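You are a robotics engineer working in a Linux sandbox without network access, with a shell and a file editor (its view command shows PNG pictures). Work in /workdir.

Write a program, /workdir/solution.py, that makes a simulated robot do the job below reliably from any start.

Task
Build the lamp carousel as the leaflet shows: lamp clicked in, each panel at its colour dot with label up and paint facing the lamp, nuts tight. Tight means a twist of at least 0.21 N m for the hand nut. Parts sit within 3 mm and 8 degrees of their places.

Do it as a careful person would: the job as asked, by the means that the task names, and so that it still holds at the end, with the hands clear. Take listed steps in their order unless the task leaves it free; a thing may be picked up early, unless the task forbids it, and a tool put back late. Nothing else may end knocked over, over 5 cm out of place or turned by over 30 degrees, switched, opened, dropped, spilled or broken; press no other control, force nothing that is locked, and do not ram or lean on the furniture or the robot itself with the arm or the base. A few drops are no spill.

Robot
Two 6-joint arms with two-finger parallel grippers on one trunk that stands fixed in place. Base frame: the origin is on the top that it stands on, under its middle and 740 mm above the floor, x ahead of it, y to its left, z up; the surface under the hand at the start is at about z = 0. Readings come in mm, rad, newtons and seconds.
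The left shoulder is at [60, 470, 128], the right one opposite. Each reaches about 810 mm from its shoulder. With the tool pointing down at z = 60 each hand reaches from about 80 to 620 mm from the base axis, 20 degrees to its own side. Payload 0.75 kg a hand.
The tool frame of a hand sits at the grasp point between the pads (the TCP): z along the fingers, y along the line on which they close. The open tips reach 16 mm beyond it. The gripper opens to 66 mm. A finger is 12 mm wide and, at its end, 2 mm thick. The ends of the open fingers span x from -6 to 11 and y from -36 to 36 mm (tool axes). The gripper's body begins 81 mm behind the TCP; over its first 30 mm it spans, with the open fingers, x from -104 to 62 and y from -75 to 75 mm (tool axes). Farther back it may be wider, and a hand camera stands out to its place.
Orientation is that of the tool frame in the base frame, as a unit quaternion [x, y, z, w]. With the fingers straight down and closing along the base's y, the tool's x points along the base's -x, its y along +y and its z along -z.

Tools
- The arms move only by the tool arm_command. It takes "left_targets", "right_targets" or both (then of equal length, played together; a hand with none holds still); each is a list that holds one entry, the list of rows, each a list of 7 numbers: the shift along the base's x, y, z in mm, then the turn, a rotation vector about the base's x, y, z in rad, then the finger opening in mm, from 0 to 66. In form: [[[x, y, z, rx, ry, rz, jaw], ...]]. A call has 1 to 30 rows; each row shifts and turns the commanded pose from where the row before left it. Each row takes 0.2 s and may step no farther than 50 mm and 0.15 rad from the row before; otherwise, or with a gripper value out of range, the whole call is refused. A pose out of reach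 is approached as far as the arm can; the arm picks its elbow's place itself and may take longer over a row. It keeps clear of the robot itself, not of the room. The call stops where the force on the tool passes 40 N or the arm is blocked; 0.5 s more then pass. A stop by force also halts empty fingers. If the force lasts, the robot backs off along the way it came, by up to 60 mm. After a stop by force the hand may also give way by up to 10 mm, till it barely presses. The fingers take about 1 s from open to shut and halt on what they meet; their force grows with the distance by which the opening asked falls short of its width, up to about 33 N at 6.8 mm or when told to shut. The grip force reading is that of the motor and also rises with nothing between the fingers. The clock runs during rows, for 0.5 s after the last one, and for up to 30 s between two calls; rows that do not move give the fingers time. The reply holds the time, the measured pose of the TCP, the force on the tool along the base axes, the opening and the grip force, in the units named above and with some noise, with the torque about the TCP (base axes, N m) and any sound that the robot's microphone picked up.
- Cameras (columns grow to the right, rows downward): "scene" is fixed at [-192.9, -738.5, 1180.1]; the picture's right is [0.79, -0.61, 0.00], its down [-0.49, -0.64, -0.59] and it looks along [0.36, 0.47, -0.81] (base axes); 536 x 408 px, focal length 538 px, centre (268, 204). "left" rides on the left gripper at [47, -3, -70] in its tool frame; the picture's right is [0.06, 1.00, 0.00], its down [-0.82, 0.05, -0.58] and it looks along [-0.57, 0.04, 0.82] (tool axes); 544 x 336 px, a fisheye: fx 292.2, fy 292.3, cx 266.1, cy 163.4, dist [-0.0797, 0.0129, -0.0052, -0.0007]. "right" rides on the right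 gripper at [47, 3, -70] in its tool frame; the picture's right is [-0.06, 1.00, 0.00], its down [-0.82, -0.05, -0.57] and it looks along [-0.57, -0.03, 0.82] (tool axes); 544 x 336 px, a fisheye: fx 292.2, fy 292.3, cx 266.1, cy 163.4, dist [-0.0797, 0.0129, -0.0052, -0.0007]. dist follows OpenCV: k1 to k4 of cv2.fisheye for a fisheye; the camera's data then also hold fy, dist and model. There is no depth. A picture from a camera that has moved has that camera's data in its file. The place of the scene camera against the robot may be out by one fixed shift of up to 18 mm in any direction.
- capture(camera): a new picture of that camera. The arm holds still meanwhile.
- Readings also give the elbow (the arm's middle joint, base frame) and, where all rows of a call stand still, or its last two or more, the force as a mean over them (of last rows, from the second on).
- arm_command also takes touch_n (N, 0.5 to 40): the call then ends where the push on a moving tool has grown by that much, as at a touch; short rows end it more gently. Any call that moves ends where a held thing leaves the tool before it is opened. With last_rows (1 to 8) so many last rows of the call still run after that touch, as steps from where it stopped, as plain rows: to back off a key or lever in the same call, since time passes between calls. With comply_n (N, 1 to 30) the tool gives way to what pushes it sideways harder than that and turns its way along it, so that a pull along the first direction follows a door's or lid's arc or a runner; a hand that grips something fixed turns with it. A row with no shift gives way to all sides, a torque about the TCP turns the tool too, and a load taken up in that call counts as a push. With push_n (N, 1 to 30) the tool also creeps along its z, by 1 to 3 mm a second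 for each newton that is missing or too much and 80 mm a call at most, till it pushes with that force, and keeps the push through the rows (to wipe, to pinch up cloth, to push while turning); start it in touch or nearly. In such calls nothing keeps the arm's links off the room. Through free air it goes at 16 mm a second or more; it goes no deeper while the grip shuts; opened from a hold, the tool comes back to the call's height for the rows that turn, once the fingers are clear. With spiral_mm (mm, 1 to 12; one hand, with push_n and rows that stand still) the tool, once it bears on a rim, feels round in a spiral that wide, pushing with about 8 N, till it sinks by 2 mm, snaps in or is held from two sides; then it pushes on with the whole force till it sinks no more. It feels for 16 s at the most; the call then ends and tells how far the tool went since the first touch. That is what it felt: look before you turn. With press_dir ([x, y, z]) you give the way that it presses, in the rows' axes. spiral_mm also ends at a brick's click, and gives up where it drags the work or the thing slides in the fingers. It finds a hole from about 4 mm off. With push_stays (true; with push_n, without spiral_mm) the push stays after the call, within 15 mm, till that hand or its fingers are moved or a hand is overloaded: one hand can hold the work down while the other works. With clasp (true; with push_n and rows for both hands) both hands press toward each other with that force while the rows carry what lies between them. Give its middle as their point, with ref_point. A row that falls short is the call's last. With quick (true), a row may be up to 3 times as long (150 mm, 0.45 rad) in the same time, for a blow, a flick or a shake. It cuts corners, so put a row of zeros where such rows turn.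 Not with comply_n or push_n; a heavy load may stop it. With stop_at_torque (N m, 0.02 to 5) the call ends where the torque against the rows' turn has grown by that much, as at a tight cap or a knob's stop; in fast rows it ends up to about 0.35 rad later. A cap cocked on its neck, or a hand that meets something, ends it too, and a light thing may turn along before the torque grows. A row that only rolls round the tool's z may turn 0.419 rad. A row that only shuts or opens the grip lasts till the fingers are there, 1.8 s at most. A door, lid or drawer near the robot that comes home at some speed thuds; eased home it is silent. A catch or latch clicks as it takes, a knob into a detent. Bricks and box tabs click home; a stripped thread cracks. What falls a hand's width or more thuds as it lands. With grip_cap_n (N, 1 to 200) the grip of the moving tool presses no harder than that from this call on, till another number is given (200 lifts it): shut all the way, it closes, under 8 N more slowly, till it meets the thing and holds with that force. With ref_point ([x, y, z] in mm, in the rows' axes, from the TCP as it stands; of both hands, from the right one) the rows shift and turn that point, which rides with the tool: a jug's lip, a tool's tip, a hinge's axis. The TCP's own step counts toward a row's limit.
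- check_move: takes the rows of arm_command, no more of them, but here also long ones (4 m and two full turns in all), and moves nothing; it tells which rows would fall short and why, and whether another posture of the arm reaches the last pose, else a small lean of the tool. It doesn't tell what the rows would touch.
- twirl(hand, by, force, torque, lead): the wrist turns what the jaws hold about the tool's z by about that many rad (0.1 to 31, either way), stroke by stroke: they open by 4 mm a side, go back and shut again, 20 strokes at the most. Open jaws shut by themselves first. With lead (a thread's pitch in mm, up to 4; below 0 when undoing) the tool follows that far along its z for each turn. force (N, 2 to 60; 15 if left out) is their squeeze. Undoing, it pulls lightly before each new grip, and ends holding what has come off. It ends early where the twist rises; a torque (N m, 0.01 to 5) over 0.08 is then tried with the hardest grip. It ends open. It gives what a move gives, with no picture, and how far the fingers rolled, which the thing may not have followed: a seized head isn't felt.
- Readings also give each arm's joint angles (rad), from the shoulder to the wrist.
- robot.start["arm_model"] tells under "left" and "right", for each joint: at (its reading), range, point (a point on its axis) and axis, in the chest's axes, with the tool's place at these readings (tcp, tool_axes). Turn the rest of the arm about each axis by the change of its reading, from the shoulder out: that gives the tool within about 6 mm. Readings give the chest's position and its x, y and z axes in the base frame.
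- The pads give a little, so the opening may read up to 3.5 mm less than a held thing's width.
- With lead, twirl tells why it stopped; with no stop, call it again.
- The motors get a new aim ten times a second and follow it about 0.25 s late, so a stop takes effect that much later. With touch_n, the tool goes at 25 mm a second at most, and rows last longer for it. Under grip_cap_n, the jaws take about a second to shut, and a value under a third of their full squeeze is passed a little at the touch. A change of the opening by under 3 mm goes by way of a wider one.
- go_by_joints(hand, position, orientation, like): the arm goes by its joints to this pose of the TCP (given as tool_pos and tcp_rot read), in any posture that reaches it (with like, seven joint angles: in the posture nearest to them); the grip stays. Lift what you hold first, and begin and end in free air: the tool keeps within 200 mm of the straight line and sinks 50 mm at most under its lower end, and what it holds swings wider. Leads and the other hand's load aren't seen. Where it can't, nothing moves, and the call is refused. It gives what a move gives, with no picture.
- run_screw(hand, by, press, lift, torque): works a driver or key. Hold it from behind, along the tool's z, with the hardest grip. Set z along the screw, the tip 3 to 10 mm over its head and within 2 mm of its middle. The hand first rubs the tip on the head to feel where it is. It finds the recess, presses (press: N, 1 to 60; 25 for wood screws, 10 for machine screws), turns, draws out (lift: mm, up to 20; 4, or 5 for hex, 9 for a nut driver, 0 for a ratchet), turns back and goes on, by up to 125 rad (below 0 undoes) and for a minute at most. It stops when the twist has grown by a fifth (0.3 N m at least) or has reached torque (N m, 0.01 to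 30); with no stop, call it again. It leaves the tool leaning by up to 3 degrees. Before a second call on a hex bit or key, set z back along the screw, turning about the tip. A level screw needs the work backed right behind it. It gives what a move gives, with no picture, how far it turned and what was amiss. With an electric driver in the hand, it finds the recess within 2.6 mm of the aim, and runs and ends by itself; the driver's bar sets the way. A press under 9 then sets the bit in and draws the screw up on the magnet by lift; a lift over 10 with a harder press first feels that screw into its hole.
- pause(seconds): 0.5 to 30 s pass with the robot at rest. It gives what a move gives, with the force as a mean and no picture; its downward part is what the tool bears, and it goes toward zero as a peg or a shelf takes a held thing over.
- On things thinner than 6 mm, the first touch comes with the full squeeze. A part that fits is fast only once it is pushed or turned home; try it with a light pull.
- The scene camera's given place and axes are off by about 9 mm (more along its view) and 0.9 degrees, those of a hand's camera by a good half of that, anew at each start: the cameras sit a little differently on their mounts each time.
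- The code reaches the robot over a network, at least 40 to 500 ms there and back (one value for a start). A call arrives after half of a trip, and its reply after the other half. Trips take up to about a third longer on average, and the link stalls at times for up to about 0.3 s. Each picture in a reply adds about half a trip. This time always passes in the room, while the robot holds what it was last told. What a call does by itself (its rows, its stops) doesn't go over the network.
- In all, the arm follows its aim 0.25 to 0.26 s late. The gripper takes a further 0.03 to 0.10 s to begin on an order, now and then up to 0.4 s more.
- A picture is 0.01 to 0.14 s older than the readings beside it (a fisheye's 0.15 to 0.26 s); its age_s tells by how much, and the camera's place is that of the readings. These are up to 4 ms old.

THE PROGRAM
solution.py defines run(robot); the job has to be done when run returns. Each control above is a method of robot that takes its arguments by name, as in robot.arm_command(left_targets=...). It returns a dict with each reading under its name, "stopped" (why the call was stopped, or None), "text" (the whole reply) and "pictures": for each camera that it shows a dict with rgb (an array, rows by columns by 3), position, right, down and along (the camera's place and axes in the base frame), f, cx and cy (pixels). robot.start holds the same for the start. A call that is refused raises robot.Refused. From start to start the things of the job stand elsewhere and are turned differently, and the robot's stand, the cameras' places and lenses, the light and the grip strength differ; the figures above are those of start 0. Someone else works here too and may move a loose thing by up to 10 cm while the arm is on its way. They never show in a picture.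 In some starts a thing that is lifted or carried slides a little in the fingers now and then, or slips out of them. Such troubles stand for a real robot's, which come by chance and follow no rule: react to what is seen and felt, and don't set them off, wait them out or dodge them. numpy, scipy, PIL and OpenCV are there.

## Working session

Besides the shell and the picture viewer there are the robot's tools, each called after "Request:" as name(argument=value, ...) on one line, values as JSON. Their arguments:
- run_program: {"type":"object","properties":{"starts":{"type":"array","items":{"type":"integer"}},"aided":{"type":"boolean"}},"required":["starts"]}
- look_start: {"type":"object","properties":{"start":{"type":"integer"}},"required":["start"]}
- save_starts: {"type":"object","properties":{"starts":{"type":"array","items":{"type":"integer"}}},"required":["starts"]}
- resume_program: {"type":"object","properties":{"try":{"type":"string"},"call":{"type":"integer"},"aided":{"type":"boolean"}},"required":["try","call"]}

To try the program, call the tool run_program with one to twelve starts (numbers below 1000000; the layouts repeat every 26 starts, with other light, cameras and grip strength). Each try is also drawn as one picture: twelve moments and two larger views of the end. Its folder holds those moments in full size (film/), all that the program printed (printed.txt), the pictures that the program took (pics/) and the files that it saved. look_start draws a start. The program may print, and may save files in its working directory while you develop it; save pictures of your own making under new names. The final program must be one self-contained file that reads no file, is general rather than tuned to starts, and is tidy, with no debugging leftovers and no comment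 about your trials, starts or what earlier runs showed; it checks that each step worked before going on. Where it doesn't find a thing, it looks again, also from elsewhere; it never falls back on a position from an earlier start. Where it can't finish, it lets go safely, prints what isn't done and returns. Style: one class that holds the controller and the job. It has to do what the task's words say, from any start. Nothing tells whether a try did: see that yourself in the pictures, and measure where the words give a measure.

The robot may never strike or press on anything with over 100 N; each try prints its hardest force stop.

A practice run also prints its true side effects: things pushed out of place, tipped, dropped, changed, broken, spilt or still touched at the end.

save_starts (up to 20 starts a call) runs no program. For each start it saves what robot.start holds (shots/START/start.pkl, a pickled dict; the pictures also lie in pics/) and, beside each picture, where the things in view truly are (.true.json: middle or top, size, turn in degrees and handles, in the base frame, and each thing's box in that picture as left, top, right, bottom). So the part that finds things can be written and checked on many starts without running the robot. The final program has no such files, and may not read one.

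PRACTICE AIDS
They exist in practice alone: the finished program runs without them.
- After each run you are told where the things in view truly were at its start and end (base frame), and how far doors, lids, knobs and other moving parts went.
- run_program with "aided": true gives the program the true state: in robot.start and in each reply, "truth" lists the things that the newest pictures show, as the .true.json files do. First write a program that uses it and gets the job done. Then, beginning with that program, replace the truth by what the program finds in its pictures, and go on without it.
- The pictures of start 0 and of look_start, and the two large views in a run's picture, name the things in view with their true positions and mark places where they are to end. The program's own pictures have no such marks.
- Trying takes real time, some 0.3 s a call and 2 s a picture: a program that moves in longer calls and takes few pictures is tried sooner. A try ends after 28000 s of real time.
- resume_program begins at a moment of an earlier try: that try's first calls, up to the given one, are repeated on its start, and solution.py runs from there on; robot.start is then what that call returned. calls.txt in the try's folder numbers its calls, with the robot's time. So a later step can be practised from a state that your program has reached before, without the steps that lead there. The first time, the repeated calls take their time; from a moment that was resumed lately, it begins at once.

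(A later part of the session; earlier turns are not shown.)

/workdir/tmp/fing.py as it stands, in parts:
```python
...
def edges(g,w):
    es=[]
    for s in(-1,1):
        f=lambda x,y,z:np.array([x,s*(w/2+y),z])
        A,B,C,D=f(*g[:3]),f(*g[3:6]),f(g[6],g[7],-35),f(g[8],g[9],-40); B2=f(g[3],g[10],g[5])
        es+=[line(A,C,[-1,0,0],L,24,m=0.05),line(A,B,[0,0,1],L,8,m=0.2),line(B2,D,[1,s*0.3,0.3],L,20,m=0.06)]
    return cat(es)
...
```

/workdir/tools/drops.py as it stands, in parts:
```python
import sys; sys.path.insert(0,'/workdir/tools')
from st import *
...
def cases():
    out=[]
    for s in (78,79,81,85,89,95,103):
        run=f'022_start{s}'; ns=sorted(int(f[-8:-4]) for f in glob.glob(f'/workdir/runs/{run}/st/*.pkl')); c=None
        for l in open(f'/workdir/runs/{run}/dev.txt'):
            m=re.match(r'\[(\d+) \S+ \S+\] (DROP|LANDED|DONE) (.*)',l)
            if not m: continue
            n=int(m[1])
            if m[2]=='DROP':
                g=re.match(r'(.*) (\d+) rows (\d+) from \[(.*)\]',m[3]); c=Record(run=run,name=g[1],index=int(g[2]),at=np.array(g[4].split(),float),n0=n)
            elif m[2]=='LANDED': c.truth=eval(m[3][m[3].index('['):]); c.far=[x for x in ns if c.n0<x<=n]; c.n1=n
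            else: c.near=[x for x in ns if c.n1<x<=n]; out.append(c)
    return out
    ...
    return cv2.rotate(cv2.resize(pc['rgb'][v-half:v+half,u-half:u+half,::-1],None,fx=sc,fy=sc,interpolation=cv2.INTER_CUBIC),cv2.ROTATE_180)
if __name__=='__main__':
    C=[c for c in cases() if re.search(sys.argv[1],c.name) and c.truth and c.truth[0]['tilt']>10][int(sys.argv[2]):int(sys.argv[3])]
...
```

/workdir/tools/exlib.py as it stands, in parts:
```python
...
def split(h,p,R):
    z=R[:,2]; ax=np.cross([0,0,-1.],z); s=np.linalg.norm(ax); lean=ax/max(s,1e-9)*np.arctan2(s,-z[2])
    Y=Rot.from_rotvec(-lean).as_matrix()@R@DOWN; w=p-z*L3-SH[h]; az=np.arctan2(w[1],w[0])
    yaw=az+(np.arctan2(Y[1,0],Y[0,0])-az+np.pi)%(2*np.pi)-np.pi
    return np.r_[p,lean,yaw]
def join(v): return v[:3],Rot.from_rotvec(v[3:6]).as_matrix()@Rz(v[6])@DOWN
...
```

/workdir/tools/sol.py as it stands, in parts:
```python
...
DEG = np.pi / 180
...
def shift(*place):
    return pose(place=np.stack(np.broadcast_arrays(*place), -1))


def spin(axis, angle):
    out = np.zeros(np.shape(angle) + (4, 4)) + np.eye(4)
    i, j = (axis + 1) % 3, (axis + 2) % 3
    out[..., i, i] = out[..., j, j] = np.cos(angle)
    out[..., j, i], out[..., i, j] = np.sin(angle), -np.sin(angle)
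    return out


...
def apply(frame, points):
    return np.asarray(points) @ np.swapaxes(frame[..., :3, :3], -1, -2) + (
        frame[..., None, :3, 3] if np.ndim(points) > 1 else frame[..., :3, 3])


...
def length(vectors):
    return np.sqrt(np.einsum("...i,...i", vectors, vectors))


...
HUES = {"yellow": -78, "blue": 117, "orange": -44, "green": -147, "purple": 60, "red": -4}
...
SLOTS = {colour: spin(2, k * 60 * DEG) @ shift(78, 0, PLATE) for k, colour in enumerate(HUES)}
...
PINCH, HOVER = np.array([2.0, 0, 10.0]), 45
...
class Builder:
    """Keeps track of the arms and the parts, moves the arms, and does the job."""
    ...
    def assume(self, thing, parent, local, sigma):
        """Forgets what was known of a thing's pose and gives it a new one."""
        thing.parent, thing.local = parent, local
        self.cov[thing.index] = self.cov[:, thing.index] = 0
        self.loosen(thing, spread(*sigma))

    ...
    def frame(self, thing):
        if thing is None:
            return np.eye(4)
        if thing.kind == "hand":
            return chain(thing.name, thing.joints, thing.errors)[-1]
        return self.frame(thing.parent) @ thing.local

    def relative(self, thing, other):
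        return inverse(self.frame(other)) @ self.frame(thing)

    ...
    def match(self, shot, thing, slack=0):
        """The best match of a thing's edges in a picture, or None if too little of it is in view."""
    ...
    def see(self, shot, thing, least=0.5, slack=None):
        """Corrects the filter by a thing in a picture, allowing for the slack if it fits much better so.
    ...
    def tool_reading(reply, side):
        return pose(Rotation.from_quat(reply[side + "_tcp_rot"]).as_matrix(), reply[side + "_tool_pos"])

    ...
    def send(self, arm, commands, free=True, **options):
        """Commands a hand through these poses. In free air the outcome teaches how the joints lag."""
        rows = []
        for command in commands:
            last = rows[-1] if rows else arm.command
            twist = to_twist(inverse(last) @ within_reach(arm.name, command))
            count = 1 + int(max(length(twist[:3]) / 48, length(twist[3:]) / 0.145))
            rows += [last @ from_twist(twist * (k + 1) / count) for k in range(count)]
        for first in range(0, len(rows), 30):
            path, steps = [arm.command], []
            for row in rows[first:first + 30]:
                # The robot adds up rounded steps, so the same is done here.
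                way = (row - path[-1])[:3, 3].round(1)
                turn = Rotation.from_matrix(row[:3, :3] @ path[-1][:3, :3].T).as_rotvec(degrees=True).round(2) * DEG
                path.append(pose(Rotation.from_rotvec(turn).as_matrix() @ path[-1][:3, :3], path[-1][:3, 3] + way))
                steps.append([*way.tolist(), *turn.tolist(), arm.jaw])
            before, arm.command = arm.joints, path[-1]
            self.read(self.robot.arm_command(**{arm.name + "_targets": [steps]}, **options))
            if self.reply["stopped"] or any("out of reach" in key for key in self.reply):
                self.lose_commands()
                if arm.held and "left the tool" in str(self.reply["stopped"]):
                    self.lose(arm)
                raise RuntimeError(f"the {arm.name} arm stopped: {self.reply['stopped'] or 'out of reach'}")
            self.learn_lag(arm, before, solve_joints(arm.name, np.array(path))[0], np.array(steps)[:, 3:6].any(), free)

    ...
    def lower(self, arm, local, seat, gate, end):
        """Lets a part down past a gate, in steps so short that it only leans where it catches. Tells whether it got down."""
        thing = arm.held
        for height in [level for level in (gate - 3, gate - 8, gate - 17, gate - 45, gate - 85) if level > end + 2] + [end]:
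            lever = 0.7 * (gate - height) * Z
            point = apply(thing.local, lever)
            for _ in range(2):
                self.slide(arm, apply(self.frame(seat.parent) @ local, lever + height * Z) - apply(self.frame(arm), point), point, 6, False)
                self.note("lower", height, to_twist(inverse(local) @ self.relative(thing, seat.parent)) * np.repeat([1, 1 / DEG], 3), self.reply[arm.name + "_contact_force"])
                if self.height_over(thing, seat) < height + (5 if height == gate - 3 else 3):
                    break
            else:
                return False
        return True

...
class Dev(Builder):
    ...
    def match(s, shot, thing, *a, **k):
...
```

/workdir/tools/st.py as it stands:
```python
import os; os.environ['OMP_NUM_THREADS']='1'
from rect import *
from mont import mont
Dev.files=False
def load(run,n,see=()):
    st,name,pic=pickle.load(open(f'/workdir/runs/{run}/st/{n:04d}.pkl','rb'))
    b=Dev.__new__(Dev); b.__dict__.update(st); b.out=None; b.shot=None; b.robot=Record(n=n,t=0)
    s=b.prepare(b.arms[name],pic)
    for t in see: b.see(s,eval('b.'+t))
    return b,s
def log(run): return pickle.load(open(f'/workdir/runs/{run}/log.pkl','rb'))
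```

```bash
cd /workdir; cat > tmp/lean.py <<'E'
import sys; sys.path.insert(0,'/workdir/tools')
from drops import *
END={117:dict(red=4,yellow=0,blue=0,orange=4,green=0,purple=0),118:dict(red=4,yellow=0,blue=0,orange=0,green=0,purple=0),119:dict(red=0,yellow=0,orange=0,green=4,purple=4),120:dict.fromkeys(HUES,0),121:dict.fromkeys(HUES,0),122:dict(red=0,yellow=0,blue=-4,orange=0,green=0,purple=0),123:dict(red=-4,yellow=0,orange=4,green=4,purple=0),124:dict(red=0,blue=0,orange=0,green=0,purple=0),125:dict(red=4,yellow=4,blue=-4,orange=0,green=4,purple=0),126:dict(red=4,yellow=0,blue=0,orange=0,green=0),127:dict(red=0,yellow=4,blue=0,orange=4,green=0,purple=0),128:dict(red=0,yellow=0,blue=0,orange=0,green=-4,purple=0)}
def vec(l): return np.array(re.findall(r'\[([-\d. e]+)\]',l[l.index(']')+1:])[0].split(),float)
if __name__=='__main__':
  rows=[]
  for s in END:
    run=f'025_start{s}'; L={e[0]:e for e in log(run)}; last={}
    for l in open(f'/workdir/runs/{run}/dev.txt'):
        m=re.match(r'\[(\d+) \S+ \S+\] (\S+) (.*)',l)
        if not m: continue
        n=int(m[1])
        if m[2]=='===': cur=Record(name=m[3].split()[0],arm=m[3].split()[2],panel='panel' in m[3],lean=l.split('lean')[1].split()[0],down=None)
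        if m[2]=='down?': cur.down=vec(l); cur.nd=n
        if m[2]=='left' and cur.panel: cur.left=vec(l); last[cur.name]=cur
    for name,c in last.items():
        k=[i for i in range(c.nd+1,c.nd+4) if L[i][1]=='arm_command'][0]; kb=max(i for i in L if i<k and L[i][1]=='arm_command')
        T0,T1,T2=(Builder.tool_reading(L[i][3],c.arm) for i in (kb,k,k+1))
        b,_=load(run,c.nd); t=b.arms[c.arm].held; ax=b.frame(t)[:3,0]
        mv=(apply(T1,PINCH)-apply(T0,PINCH)); mv2=apply(T2,PINCH)-apply(T1,PINCH)
        F0,F1=(np.array(L[i][3][c.arm+'_contact_force']) for i in (kb,k))
        rows.append((END[s].get(name,9),s,name,c.lean,round(c.down[0],1),round(c.down[0]+108*c.down[4]*DEG,1),round(mv@ax,1),round(mv[2],1),round(mv2@ax,1),round((F0-F1)@ax,1),round((F0-F1)[2],1),c.left[4]))
  print('end start name lean foot top | moved at opening: across, up | retreat across | force across, up | seen')
  for r in sorted(rows,key=lambda r:r[5]): print(*r)
E
python3 tmp/lean.py
```

```text
end start name lean foot top | moved at opening: across, up | retreat across | force across, up | seen
0 118 purple 40 0.2 -1.1 -0.5 0.4 -0.1 3.2 1.3 0.18
0 120 purple 30 0.8 -0.9 -0.8 -0.6 1.9 0.8 2.4 0.23
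-4 122 blue 0 -0.1 -0.9 -0.1 0.0 -0.3 -0.5 3.4 -3.11
0 118 yellow 24 0.1 -0.8 0.3 -1.5 -0.7 0.0 -0.3 -1.04
0 126 blue 20 -0.7 -0.8 -0.2 -0.3 0.6 0.7 -0.9 0.11
4 119 green 16 -0.1 -0.7 -0.2 -1.7 1.3 1.4 0.2 0.13
0 124 green 0 0.1 -0.7 -0.4 -3.0 -0.5 -1.4 3.3 -0.02
0 118 orange 0 -0.6 -0.5 0.1 -0.2 -0.3 -0.9 -2.1 0.31
0 119 orange 24 -0.1 -0.5 0.3 -0.1 -0.8 1.3 1.2 0.24
0 118 blue 8 -0.4 -0.4 0.6 -0.1 -0.3 -1.3 1.1 1.49
0 119 yellow 0 -0.2 -0.4 0.3 -0.9 -0.1 -0.6 -0.6 0.44
0 122 yellow 16 0.0 -0.4 -0.1 0.4 -0.9 2.7 0.0 0.55
0 124 red 0 0.2 -0.4 0.1 0.0 0.2 -1.8 1.7 0.16
-4 128 green 16 0.2 -0.4 0.2 -2.6 -0.7 0.5 -0.7 -2.24
9 126 purple 0 0.2 -0.3 0.0 -0.5 -0.5 0.2 -2.0 -3.15
9 119 blue 32 0.8 -0.2 -0.2 0.1 0.4 -1.1 -0.8 -2.82
0 120 red 0 -0.3 -0.2 0.4 0.4 0.7 -2.4 3.6 1.52
0 121 yellow 16 -0.2 -0.2 -0.2 0.1 -0.1 2.6 3.5 1.13
0 121 green 20 -0.7 -0.2 -0.4 0.0 0.2 -0.2 2.0 0.08
0 121 purple 20 -0.6 -0.2 -0.9 -0.4 1.4 0.6 1.3 0.64
4 125 green 0 -0.2 -0.2 0.2 -0.4 0.2 -1.9 1.8 2.32
0 126 yellow 0 -0.3 -0.2 -0.1 -0.5 -0.4 -0.2 -0.3 -0.25
4 119 purple 10 -0.4 -0.1 0.2 0.1 0.4 -4.5 -0.2 0.0
9 123 blue 0 -0.8 -0.1 0.2 0.0 -0.5 -2.2 0.3 -0.94
0 127 purple 20 0.2 -0.1 -1.5 -0.0 -0.1 8.8 1.6 -0.3
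0 128 red 32 -0.7 -0.1 -0.2 -0.2 0.4 -1.8 3.3 0.21
0 127 green 0 -0.5 -0.0 0.3 -1.1 -0.1 -0.6 -0.1 1.97
0 128 blue 16 -0.2 -0.0 0.6 -0.2 0.4 -0.6 -0.3 0.01
0 128 purple 50 -0.8 0.0 -0.1 0.1 1.8 -1.0 3.3 -0.22
0 120 blue 0 -0.0 0.1 -0.7 -1.2 -1.4 0.6 1.9 -0.01
0 121 blue 0 -0.1 0.1 0.2 -1.2 -0.7 -0.1 -1.1 1.04
0 122 green 0 0.1 0.1 0.3 0.0 0.1 0.1 0.3 0.66
0 126 green 16 0.2 0.1 0.1 -2.0 -0.5 -2.2 -0.9 -0.46
0 127 blue 0 -0.2 0.1 1.0 0.1 -0.6 -1.2 4.2 -0.28
0 119 red 24 -0.5 0.2 -0.2 -0.3 -0.5 -0.4 4.7 -0.17
0 120 green 8 0.2 0.2 0.8 -0.1 -0.0 -0.7 2.3 0.25
0 128 yellow 32 1.1 0.2 -0.5 -2.1 0.0 2.0 2.8 -0.27
4 117 red 8 -0.3 0.3 -0.5 -0.2 0.6 -2.0 1.7 2.74
4 117 orange 0 -0.6 0.3 0.5 -0.0 0.5 -1.4 5.7 2.22
0 118 green 20 -0.5 0.3 0.1 -0.1 -0.3 -0.4 -1.4 -0.03
4 123 green 0 -0.2 0.3 -0.6 0.1 0.4 -0.3 3.1 2.39
0 121 orange 0 0.2 0.4 -0.3 -0.4 -0.9 -2.6 -0.4 0.01
0 124 blue 0 0.3 0.4 -0.1 -0.3 0.4 1.2 1.5 1.63
9 124 yellow 20 -0.2 0.4 -0.1 -0.2 -0.4 1.7 0.0 -1.9
4 125 red 0 -0.3 0.4 0.7 -0.3 -2.0 -0.1 1.4 2.92
0 117 blue 0 -0.0 0.5 0.4 -3.1 0.7 0.8 0.4 -1.14
0 122 red 0 0.2 0.5 0.2 -0.1 0.2 -1.7 4.6 0.22
4 118 red 0 -0.3 0.6 -0.0 -0.9 0.3 0.4 2.7 1.37
0 120 yellow 24 0.4 0.6 -0.3 -0.2 1.7 1.4 1.3 0.17
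0 122 orange 0 -0.2 0.6 0.4 -0.9 -0.0 -0.5 0.7 0.54
-4 125 blue 0 0.2 0.6 -0.2 -0.0 -0.1 -1.2 3.1 -1.89
4 127 yellow 8 0.2 0.6 0.2 -0.2 0.4 2.2 2.2 1.04
0 117 yellow 0 -0.1 0.7 0.7 -0.2 0.0 1.9 1.5 2.16
0 120 orange 0 0.5 0.7 0.1 -0.1 0.2 -2.0 3.2 0.04
4 127 orange 0 -0.3 0.7 0.1 0.0 0.1 -1.5 0.3 2.53
0 117 green 20 0.6 0.8 0.1 -1.1 -1.0 -0.9 -0.9 0.15
4 123 orange 0 -0.7 0.8 0.4 -1.4 1.6 0.9 0.5 3.82
0 124 orange 0 -0.1 0.8 0.0 -0.2 0.9 0.8 2.6 -0.21
0 124 purple 24 -0.4 0.8 -0.2 -3.5 -0.3 0.8 3.0 0.68
0 126 orange 8 0.2 0.8 0.5 -0.6 0.3 0.0 3.0 0.17
0 127 red 0 -0.3 0.8 0.0 -0.5 0.1 0.0 -1.2 -0.5
0 121 red 0 0.4 0.9 -0.3 -1.8 0.1 -0.3 -1.4 0.05
0 117 purple 10 0.8 1.0 -0.4 -0.0 -0.8 3.9 2.7 -2.18
0 125 orange 0 -0.6 1.0 1.2 -0.3 -0.5 -1.9 5.3 0.38
0 128 orange 20 0.3 1.0 -0.2 -1.0 -0.1 1.4 0.5 0.31
0 123 yellow 16 0.6 1.1 0.3 -0.1 1.1 -0.1 -0.6 -0.5
0 122 purple 20 0.3 1.2 0.1 -0.2 -0.6 4.1 0.0 2.01
0 123 purple 16 0.7 1.2 -0.5 -0.9 1.5 1.1 4.1 0.13
-4 123 red 0 -0.0 1.4 0.0 0.2 1.3 -1.0 6.1 -0.07
4 125 yellow 16 0.4 1.5 -0.4 -0.0 -0.1 4.2 2.9 1.37
0 125 purple 16 -0.2 1.5 -0.1 -0.1 -0.4 1.8 1.9 -0.69
4 126 red 0 0.0 2.1 0.1 -0.2 -0.2 -1.5 0.2 1.96
```

```bash
cd /workdir; cat > tmp/lean2.py <<'E'
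import sys; sys.path.insert(0,'/workdir/tools'); sys.path.insert(0,'/workdir/tmp')
from lean import *
def scores(b,s,t):
    out=[]; slot=t.seat.local; n=0
    for k in (-1,0,1):
        b.assume(t,b.base,slot@shift(-0.5*k,0,0)@spin(1,k*4.2*DEG),(0.4,0.6,0.3,0.003,0.003,0.008))
        f=b.match(s,t)
        if f is None: return None
        hi=f.edges[:,2]/120
        out.append(((f.fits-0.5)*hi).sum()-0.2*f.surprise)
    return np.array(out)
res={}
for s in map(int,sys.argv[1:]):
    run=f'025_start{s}'; ns=sorted(int(f[-8:-4]) for f in glob.glob(f'/workdir/runs/{run}/st/*.pkl'))
    for n in ns:
        if n<190: continue
        st,name,pc=pic(run,n)
        P=[t for t in st['things'] if t.kind=='panel' and t.parent is st['base'] and np.allclose(t.seat.local,SLOTS[t.name.split()[0]])]
        if not P: continue
        b,sh=load(run,n)
        if not b.see(sh,b.base,0.45): continue
        for t in b.things:
            if t.kind=='panel' and t.parent is b.base and np.allclose(t.seat.local,SLOTS[t.name.split()[0]]):
                keep=t.local; sc=scores(b,sh,t); t.local=keep
                if sc is not None: res.setdefault((s,t.name.split()[0]),[]).append((n,sc,b.relative(sh.arm.camera,t)[:3,3],any(x.kind=='ring' and x.parent is b.base for x in b.things)))
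    pickle.dump({k:v for k,v in res.items() if k[0]==s},open(f'/workdir/tmp/lean_{s}.pkl','wb'))
    for k,v in res.items():
        if k[0]==s:
            print(k,END[s].get(k[1]),''.join(('|' if r and not v[i-1][3] else '')+('<0>'[sc.argmax()] if np.sort(sc)[-1]-np.sort(sc)[-2]>4 else '.') for i,(n,sc,_,r) in enumerate(v)),flush=True)
E
time (python3 tmp/lean2.py 119 117 125 120 122 127 > tmp/o1.txt 2>&1 & python3 tmp/lean2.py 118 123 126 128 121 124 > tmp/o2.txt 2>&1; wait); cat tmp/o1.txt tmp/o2.txt | cut -c1-230
```

```text
(119, 'blue') None <<<<<<<<<...<<<<<.<<.......<<<<<<<<<<<<<<<<<<<<<<<<<<<<<<<.<.<|<<.<<<<<<<.<<<
(119, 'yellow') 0 0.0.0.00..000000...0.0......0>0000...0.0...000...00|0......
(119, 'red') 0 000000.0000000000..0...000000000000000000000000000.......|.00000000000000.0.00.000.0.
(119, 'orange') 0 000000.00.0.000000000000000.0.0000.00000.0.00|..00.00.
(119, 'green') 4 0.000000000.>0..>>>>>>>..>...|...........>>>>>>
(119, 'purple') 4 000000000>>>>>>.>.>.>>>>>>>>>>>>>>>>|>..>>>.>>>.>
(117, 'blue') 0 0....00.0....00......00......0000...0.0..000.00000000000000.0000.|<0..000.0.000000000000
(117, 'yellow') 0 .................00.....................>.0>>.0>00...0..0>.>>.0.>..|.00..0...000
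(117, 'red') 4 >...>.>.>>.....0..>>>>.>.000.>0>>>.>.>>..>>>>>.>>.>.....>.|>..>.>..>>>>>>>>>>.
(117, 'orange') 4 >...>........>>>>>.....>>>>>>>>>>><>>.|.>>>>>>>>..>.>....>>>>>>>>>.
(117, 'green') 0 0.0000000..000000.00000|0.....0.00..0
(117, 'purple') 0 0.0..0000.0.0.00.00000<0..00...<0.00.|.........0.0.<<.
(125, 'blue') -4 <.......0....0.00........0......0<...<<<<<<<<<<<<<<<<<<<<<<<<<<.<<<<<<<<<<<<<<.<<<<<|<<<<...<.<..<<<<<<<.<
(125, 'yellow') 4 .>.>>...00..>>.>.>>>>.>......>>>>>>>>>>>>>>>>>>>>>>>>>>>>>>>>>>>>>.>>>.>>>>>>>>|>>>.>>.>.>.>.>>>>
(125, 'red') 4 >.>>>>.>>..>>>>>>>>>.......>>>>>>>>>>>>>>>>>>>>.>>>>>>>>...>>>>>>|>>>.>>>>..>>>>>>>>>.
(125, 'orange') 0 0..00000000000000000000000000000000000000000000000|0000000000......0.....
(125, 'green') 4 .>>>....>>.>>>>>>>>>>>>>>>>>>>>>>>.>>>>>>>>>>>>>>...|.>>>..>>>>.
(125, 'purple') 0 0..0..0000000..............0.00.000000000000000..0.|..0.0.00..000000
(120, 'blue') 0 0.00000.0....0......00000....<..00000.0.0000000.000.0000000000000|0..000000000000..
(120, 'yellow') 0 0........0...........000000000.>.>>>000>.0000000000000000000..|00..0.0.0000
(120, 'red') 0 0.>0.00000000000000.0.000.0<....0.0.0000.0.0000000000...|...00<0000.
(120, 'orange') 0 00.000000..00000.00000.00000000000000.000|000000000000.0.0.
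(120, 'green') 0 000000.00000000000000000000|00.0.0.000000..0...0
(120, 'purple') 0 000000.0000.0....0000000|.0.0..00000000.0.0.
(122, 'blue') -4 <<<<<<<.<<<<<<<....<<<<<<<<0<.<<<<<<<<<<<<<<<<<<<<<.<.<<..<.<<<<.<|<<....<<.<..<..<<<<<<<<<...<<<<<<<<<.
(122, 'yellow') 0 0000.00.0000.....0.0...0000000<0>00000000000.0000000.....0.0000.0.0.|..00000.0.0.000000
(122, 'red') 0 000.0.000000.0000...00.0000......000000000........|.00.........0..0.........
(122, 'orange') 0 0000.0.00000000000000000>.0.0...000|0.....00000000..............
(122, 'green') 0 0.0.000000000000000000.0000|0..0.00...000000..00
(122, 'purple') 0 ...0..000000000|0..000000...00000000...
(127, 'blue') 0 0000..0.00000..0....0000...>..0.<0.0...0.0000000.00...0.|.0000......0000000000..
(127, 'yellow') 4 0.00>......0000.......0>..0000000000000>>>..>.>>>>>.0>.>>>>>|>>>>>.>>>>
(127, 'red') 0 0.......00000000000.000.000000000......000|00.0....0
(127, 'orange') 4 >>>...>>>>>>.>>.>>>>.>>>>><>.>.>|>>>>>>>>>.>>...>
(127, 'green') 0 000.....0000000000..|.000000........0
(127, 'purple') 0 0>.....00.00.00000.000.|..0.0.0.00000000<<.
(118, 'blue') 0 .........>>.....00000.000000000....0....000.....000000000000000000.0000000|0000000000000000000000..
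(118, 'yellow') 0 .....<<.<.<<<<<<<<<<00000000..0.0...00000|........0.0000000
(118, 'red') 4 ...........>.>.>>>.>....>....>>.>><>.>>..0...>.>.>.>.>|>>>.>..
(118, 'orange') 0 0..00000000.00000000000.0...0000.|..0.000000000..>00...
(118, 'green') 0 00000.0000000000000.000000|0........000.0
(118, 'purple') 0 0.....00000000000000....|00000000..
(123, 'blue') None 0....0.0....00.0....0.....0.0....0000000000000000.0000..|.....>>>>.
(123, 'yellow') 0 00000.000.0000..0.0.....0.000000000.000000000000000000|000.0.
(123, 'red') -4 0.........0.0...0.......00.000.0000.>...|....<<.
(123, 'orange') 4 >>>>>>>>.>>>>>>>>>>>0.|.>>>>>>>>.
(123, 'green') 4 >0>>>>>>>>>>>>>>>>>>|.>>.
(123, 'purple') 0 0......00000000..0..>...|......0
(126, 'blue') 0 000000000.0.0.00.....00.00....0.0.000..00000000000.0000<..<..00000000...|.0..0000000000.
(126, 'yellow') 0 00000.000000....0..........00000000000000000000..000000000|..........0...
(126, 'red') 4 >.>>>..>......>....>>>>>>>>.>>>>>>>>>>>>>>>>>>>>>>|>.....>>>>.>..>
(126, 'orange') 0 0..00.0....0.0....0.000000000000.0000000.0.00000...|00000...
(126, 'green') 0 0..0000000..0000000000.000000000.000000|00000.....00000........0.0
(126, 'purple') None <.<<.<<<<<<<<<<<<<<<<.<<.<<<<<<<|<<<<<<..
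(128, 'blue') 0 00000.000000000000000.0000000000000...<.....................000.0000000000000000000000.0.|.0.0.0.0000000.0000000000
(128, 'yellow') 0 00000000....0.0.....000.0000.0..0.00..0000000000|0.0.0.0<.<....<0000000
(128, 'red') 0 0.0.000..>00.00.0000.0..0..0...>000000000..|0.0.0.
(128, 'orange') 0 0000000000000000000000000.000.000.000000000.0000......00000.00000|00000000000000..0...
(128, 'green') -4 <.0.<<<<<<<<<<<<<<<<<<<.<<<<<<<<<.<<<<.<<<<<<<<...|.......<..<.<<<<<<<<<<<..
(128, 'purple') 0 0......0.0..00.000000.0.0.|..00000000..
(121, 'blue') 0 .0.......00.......00..........00000000.000000000000|0...0.....00000000000.00...00....00000000000.0
(121, 'yellow') 0 0000000....00..........00.0000.000000.0.00000..|..000000000.0.00..0.00
(121, 'red') 0 0...0.00000000000000000.0000000000000...|..00000.000000....00....0..
(121, 'orange') 0 0..0..0000000000000000.0000.|...00000000.0000000...00.....0..000............
(121, 'green') 0 000000000000000000000.|..0000.000000....0
(121, 'purple') 0 0.......000..00000000|..........000....0000000.....0.
(124, 'blue') 0 >00000..........000000..0...00000000.00000.0000000.0000000000000000.|.....00000000..00000000..
(124, 'yellow') None .>.>...>..............>.>.....0.....0>>>.>0..0...>>>0>0>0.|>>>>>>>>>>>>>>>>>
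(124, 'red') 0 0.0.0.00......0.000.00.00.....0000000000000|0......0000000...
(124, 'orange') 0 00000.....000>0000.00000..|...00000000....>...
(124, 'green') 0 0.000000000000000000.|.00000000.0.000.0
(124, 'purple') 0 00....0000..00000000|0.0.0.00....00000000.....
real	6m18.588s
user	11m55.628s
sys	0m13.863s
```

```bash
cd /workdir; cat > tmp/lean3.py <<'E'
import sys; sys.path.insert(0,'/workdir/tools'); sys.path.insert(0,'/workdir/tmp')
from lean import *
R=[]
for s in END:
    if s==123: continue
    for (_,name),v in pickle.load(open(f'/workdir/tmp/lean_{s}.pkl','rb')).items():
        if name not in END[s] or (s,name) in ((119,'green'),(119,'purple'),(127,'yellow'),(118,'yellow')): continue
        k=END[s][name]//4+1
        for n,sc,eye,ring in v:
            if ring: continue
            e=eye-110*Z; R.append((sc[k]-np.delete(sc,k).max(),abs(e[0])/length(e),np.degrees(np.arcsin(e[2]/length(e))),length(e),np.sign(e[0]),sc[k],s,n))
R=np.array(R)
def show(t,m):
    if m.sum(): print(t,m.sum(),'wrong<-2: %.2f  <0: %.2f  unsure<4: %.2f med %.1f'%((R[m,0]<-2).mean(),(R[m,0]<0).mean(),(R[m,0]<4).mean(),np.median(R[m,0])))
for side in(-1,1):
  for a,b in((0,.1),(.1,.25),(.25,.5),(.5,.75),(.75,1)):
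    for c,d in((-90,20),(20,45),(45,90)): show(f'side{side} frontal {a}-{b} elev {c}-{d}',(R[:,4]==side)&(R[:,1]>=a)&(R[:,1]<b)&(R[:,2]>=c)&(R[:,2]<d))
for a,b in((0,120),(120,180),(180,250),(250,350),(350,900)): show(f'dist {a}-{b}',(R[:,3]>=a)&(R[:,3]<b))
E
python3 tmp/lean3.py; for s in 120 121 122 123 124 125 127 128; do echo "--- $s"; grep -B3 -E "MISHAP" runs/025_start$s/dev.txt | cut -c1-200; done
```

```text
side-1 frontal 0-0.1 elev -90-20 36 wrong<-2: 0.06  <0: 0.17  unsure<4: 0.31 med 9.4
side-1 frontal 0-0.1 elev 20-45 57 wrong<-2: 0.04  <0: 0.04  unsure<4: 0.11 med 24.0
side-1 frontal 0-0.1 elev 45-90 15 wrong<-2: 0.07  <0: 0.07  unsure<4: 0.33 med 9.2
side-1 frontal 0.1-0.25 elev -90-20 61 wrong<-2: 0.03  <0: 0.07  unsure<4: 0.49 med 4.1
side-1 frontal 0.1-0.25 elev 20-45 63 wrong<-2: 0.02  <0: 0.05  unsure<4: 0.22 med 15.0
side-1 frontal 0.1-0.25 elev 45-90 49 wrong<-2: 0.06  <0: 0.10  unsure<4: 0.20 med 24.2
side-1 frontal 0.25-0.5 elev -90-20 57 wrong<-2: 0.00  <0: 0.02  unsure<4: 0.12 med 12.5
side-1 frontal 0.25-0.5 elev 20-45 136 wrong<-2: 0.00  <0: 0.02  unsure<4: 0.13 med 11.3
side-1 frontal 0.25-0.5 elev 45-90 77 wrong<-2: 0.03  <0: 0.05  unsure<4: 0.08 med 18.6
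side-1 frontal 0.5-0.75 elev -90-20 157 wrong<-2: 0.01  <0: 0.05  unsure<4: 0.17 med 9.5
side-1 frontal 0.5-0.75 elev 20-45 272 wrong<-2: 0.03  <0: 0.09  unsure<4: 0.22 med 13.0
side-1 frontal 0.5-0.75 elev 45-90 65 wrong<-2: 0.02  <0: 0.08  unsure<4: 0.12 med 17.3
side-1 frontal 0.75-1 elev -90-20 397 wrong<-2: 0.16  <0: 0.37  unsure<4: 0.83 med 0.5
side-1 frontal 0.75-1 elev 20-45 376 wrong<-2: 0.06  <0: 0.16  unsure<4: 0.51 med 3.9
side1 frontal 0-0.1 elev -90-20 6 wrong<-2: 0.17  <0: 0.17  unsure<4: 0.67 med 3.4
side1 frontal 0-0.1 elev 20-45 35 wrong<-2: 0.00  <0: 0.06  unsure<4: 0.11 med 18.9
side1 frontal 0-0.1 elev 45-90 19 wrong<-2: 0.26  <0: 0.32  unsure<4: 0.32 med 15.3
side1 frontal 0.1-0.25 elev -90-20 20 wrong<-2: 0.00  <0: 0.00  unsure<4: 0.30 med 7.3
side1 frontal 0.1-0.25 elev 20-45 55 wrong<-2: 0.02  <0: 0.02  unsure<4: 0.02 med 29.4
side1 frontal 0.1-0.25 elev 45-90 38 wrong<-2: 0.00  <0: 0.05  unsure<4: 0.32 med 11.2
side1 frontal 0.25-0.5 elev -90-20 52 wrong<-2: 0.00  <0: 0.00  unsure<4: 0.17 med 19.6
side1 frontal 0.25-0.5 elev 20-45 125 wrong<-2: 0.00  <0: 0.01  unsure<4: 0.04 med 31.8
side1 frontal 0.25-0.5 elev 45-90 92 wrong<-2: 0.13  <0: 0.24  unsure<4: 0.30 med 16.7
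side1 frontal 0.5-0.75 elev -90-20 80 wrong<-2: 0.04  <0: 0.06  unsure<4: 0.21 med 11.7
side1 frontal 0.5-0.75 elev 20-45 121 wrong<-2: 0.00  <0: 0.03  unsure<4: 0.17 med 20.4
side1 frontal 0.5-0.75 elev 45-90 34 wrong<-2: 0.00  <0: 0.03  unsure<4: 0.09 med 24.8
side1 frontal 0.75-1 elev -90-20 113 wrong<-2: 0.09  <0: 0.18  unsure<4: 0.38 med 5.5
side1 frontal 0.75-1 elev 20-45 112 wrong<-2: 0.03  <0: 0.13  unsure<4: 0.37 med 6.8
dist 0-120 49 wrong<-2: 0.08  <0: 0.10  unsure<4: 0.14 med 13.1
dist 120-180 298 wrong<-2: 0.06  <0: 0.12  unsure<4: 0.34 med 7.6
dist 180-250 907 wrong<-2: 0.04  <0: 0.11  unsure<4: 0.31 med 11.8
dist 250-350 1118 wrong<-2: 0.05  <0: 0.12  unsure<4: 0.32 med 9.2
dist 350-900 348 wrong<-2: 0.09  <0: 0.20  unsure<4: 0.53 med 3.6
--- 120
[365 752s cpu96]   r sees base n194 sh0.67 sur0.7 [-0.8 -0.2 -0. ] [-0.   0.1  0. ] sg [0.9 1.1 1. ] [0.2 0.2 0.2]
[365 752s cpu96]   r sees green panel n118 sh0.52 sur20.0 [-0.7 10.6 -7.9] [13.   0.2  0.1] sg [ 0.6 11.3  3.8] [5.6 0.2 0.3]
[365 752s cpu96]   r sees green panel n118 sh0.55 sur14.3 [ -0.3  11.4 -10.3] [13.   0.   0.1] sg [ 0.6 11.3  3.8] [5.6 0.2 0.3]
[365 752s cpu96] MISHAP the left arm has no free way
--- 121
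[694 1310s cpu185] slide r [3.8 3.1 1. ] miss [-0.5  0.1  0.5]
[695 1312s cpu185] jaw r 0.0 -> 24.6 19.5
[696 1314s cpu185] EVENT (696, None, 'stopped in row 8 (right hand): the held thing left the tool; the commanded pose is now the measured one')
[696 1314s cpu185] MISHAP the right arm stopped: stopped in row 8 (right hand): the held thing left the tool; the commanded pose is now the measured one
--
[788 1510s cpu194] roll 0.25 T [-0.25, 0.09, 0.08] F [0.7, 9.0, 1.2] w 22.5 lag6 0.007 nut in tool [array([-13.4,  -3. ,  10.2])]
[789 1511s cpu194] roll 0.25 T [0.03, 0.01, 0.1] F [-1.5, 7.3, 1.3] w 0.2 lag6 0.01 nut in tool [array([-22.7,   0.3,  11.8])]
[790 1512s cpu194] EVENT (790, None, 'stopped in row 1 (right hand): the held thing left the tool; the commanded pose is now the measured one')
[790 1512s cpu194] MISHAP the right arm stopped: stopped in row 1 (right hand): the held thing left the tool; the commanded pose is now the measured one
--- 122
[375 667s cpu96] slide l [0.1 1.1 0.4] miss [ 0.6 -0.1  0.3]
[376 668s cpu96] jaw l 0.0 -> 1.9 31.1
[377 670s cpu96] slide l [ 0.  0. 28.] miss [0.4 0.3 0.9]
[378 670s cpu96] MISHAP the purple panel has slipped out
--
[596 1122s cpu190] travel l [95. 73. 66.] q [-1.47  0.21  1.87  0.01  1.01  0.07] miss [-0.1  2.6 -0.3] [-0.1 -0.1 -0.2] 
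[597 1122s cpu190]   l sees nut n60 sh0.00 sur0.0 [ 0. -0. -0.] [-0.  0.  0.] sg [0.9 0.9 0.7] [0.2 0.2 0.4]
[597 1122s cpu191]   l sees nut n60 sh0.00 sur0.0 [0. 0. 0.] [0. 0. 0.] sg [0.9 0.9 0.7] [0.2 0.2 0.4]
[597 1122s cpu191] MISHAP the nut isn't where it was
--- 123
[641 1199s cpu189] roll 0.25 T [0.03, 0.19, 0.32] F [-2.7, 5.5, 0.3] w 22.7 lag6 0.021 nut in tool [array([-7. , -1.3,  8.2])]
[642 1200s cpu189] roll 0.25 T [-0.04, -0.04, 0.05] F [-4.5, 8.0, 0.1] w 19.3 lag6 0.013 nut in tool [array([-9.2, -3.1,  8.2])]
[643 1201s cpu189] EVENT (643, None, 'stopped in row 2 (left hand): the held thing left the tool; the commanded pose is now the measured one')
[643 1201s cpu189] MISHAP the left arm stopped: stopped in row 2 (left hand): the held thing left the tool; the commanded pose is now the measured one
--
[713 1362s cpu218] roll 0.25 T [0.16, 0.09, 0.06] F [-0.4, 1.8, 4.2] w 22.0 lag6 0.008 nut in tool [array([-6.5, -1.3,  7.9])]
[714 1364s cpu218] roll 0.25 T [0.03, 0.06, 0.19] F [-3.4, 6.6, 0.2] w 18.2 lag6 0.011 nut in tool [array([-7.3, -3.7,  7.9])]
[715 1365s cpu218] EVENT (715, None, 'stopped in row 2 (left hand): the held thing left the tool; the commanded pose is now the measured one')
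[715 1365s cpu218] MISHAP the left arm stopped: stopped in row 2 (left hand): the held thing left the tool; the commanded pose is now the measured one
--- 124
[225 399s cpu74]   r sees base n62 sh0.85 sur0.4 [ 0.1 -0.1 -0. ] [ 0.  0. -0.] sg [0.2 0.2 0.3] [0.1 0.1 0.1]
[225 399s cpu74]   r sees yellow panel n73 sh0.50 sur36.3 [ 0.1 -8.3 -1.5] [-3.2 -0.  -0. ] sg [0.4 1.4 0.9] [0.6 0.2 0.2]
[225 399s cpu74]   r sees yellow panel n73 sh0.62 sur2.5 [  0.  -10.7  -0.9] [-4.3  0.   0. ] sg [0.4 1.4 0.9] [0.6 0.2 0.2]
[225 399s cpu74] MISHAP the left arm has no free way
--- 125
[680 1381s cpu148] slide r [ 0.  -1.8 -8.7] miss [0.4 2.1 8.4]
[680 1381s cpu148] lower 0 [ 4.53 -2.68  8.49 -1.33 -1.43  0.45] [-4.1, -6.4, 8.6]
[681 1384s cpu148] slide r [  0.    0.  134.5] miss [ 0.4 -0.5 -2.5]
[681 1384s cpu148] MISHAP the spacer doesn't go in
--- 127
[209 384s cpu67] travel r [397. -78.  48.] q [ 0.51  0.65  1.57  1.23  1.2  -2.08] miss [-3.  -0.4  0.3] [ 0.2 -0.1 -0.2] 
[210 384s cpu67]   r sees base n167 sh0.43 sur3.5 [-0.1 -0.1 -1.1] [ 0.1  0.1 -0.1] sg [0.9 0.9 0.9] [0.2 0.2 0.2]
[210 384s cpu67]   r sees base n167 sh0.44 sur2.9 [-0.1 -0.  -1.1] [ 0.1  0.1 -0.2] sg [0.9 0.9 0.9] [0.2 0.2 0.2]
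[210 384s cpu67] MISHAP the base isn't where it was
--- 128
[395 602s cpu77] slide l [-1.3  2.2 -5.3] miss [ 1.5 -3.   5.3]
[395 602s cpu77] lower 8.0 [ 1.64 -3.1  13.27 -1.53 -1.16 -0.31] [2.0, -4.2, 6.2]
[396 604s cpu77] slide l [0.  0.  8.7] miss [0.9 0.9 0.4]
[396 604s cpu77] MISHAP the yellow panel doesn't go in
--
[722 1084s cpu134] slide r [-1.2 -1.6 -5. ] miss [1.5 1.2 5.1]
[722 1084s cpu134] lower 13.0 [-1.86  0.72 18.06  0.36  0.44  0.54] [-1.9, 1.4, 10.5]
[723 1086s cpu134] slide r [0.  0.  3.9] miss [-0.8 -0.  -0.7]
[723 1086s cpu134] MISHAP the purple panel doesn't go in
--
[880 1293s cpu151] slide r [-1.3 -1.6 -5.8] miss [1.3 1.9 5.7]
[880 1293s cpu151] lower 13.0 [-2.32  0.23 18.7   0.41  0.73  0.78] [-2.4, 0.5, 12.6]
[881 1294s cpu151] slide r [0.  0.  3.3] miss [-0.9 -0.7 -0.1]
[881 1294s cpu151] MISHAP the purple panel doesn't go in
```

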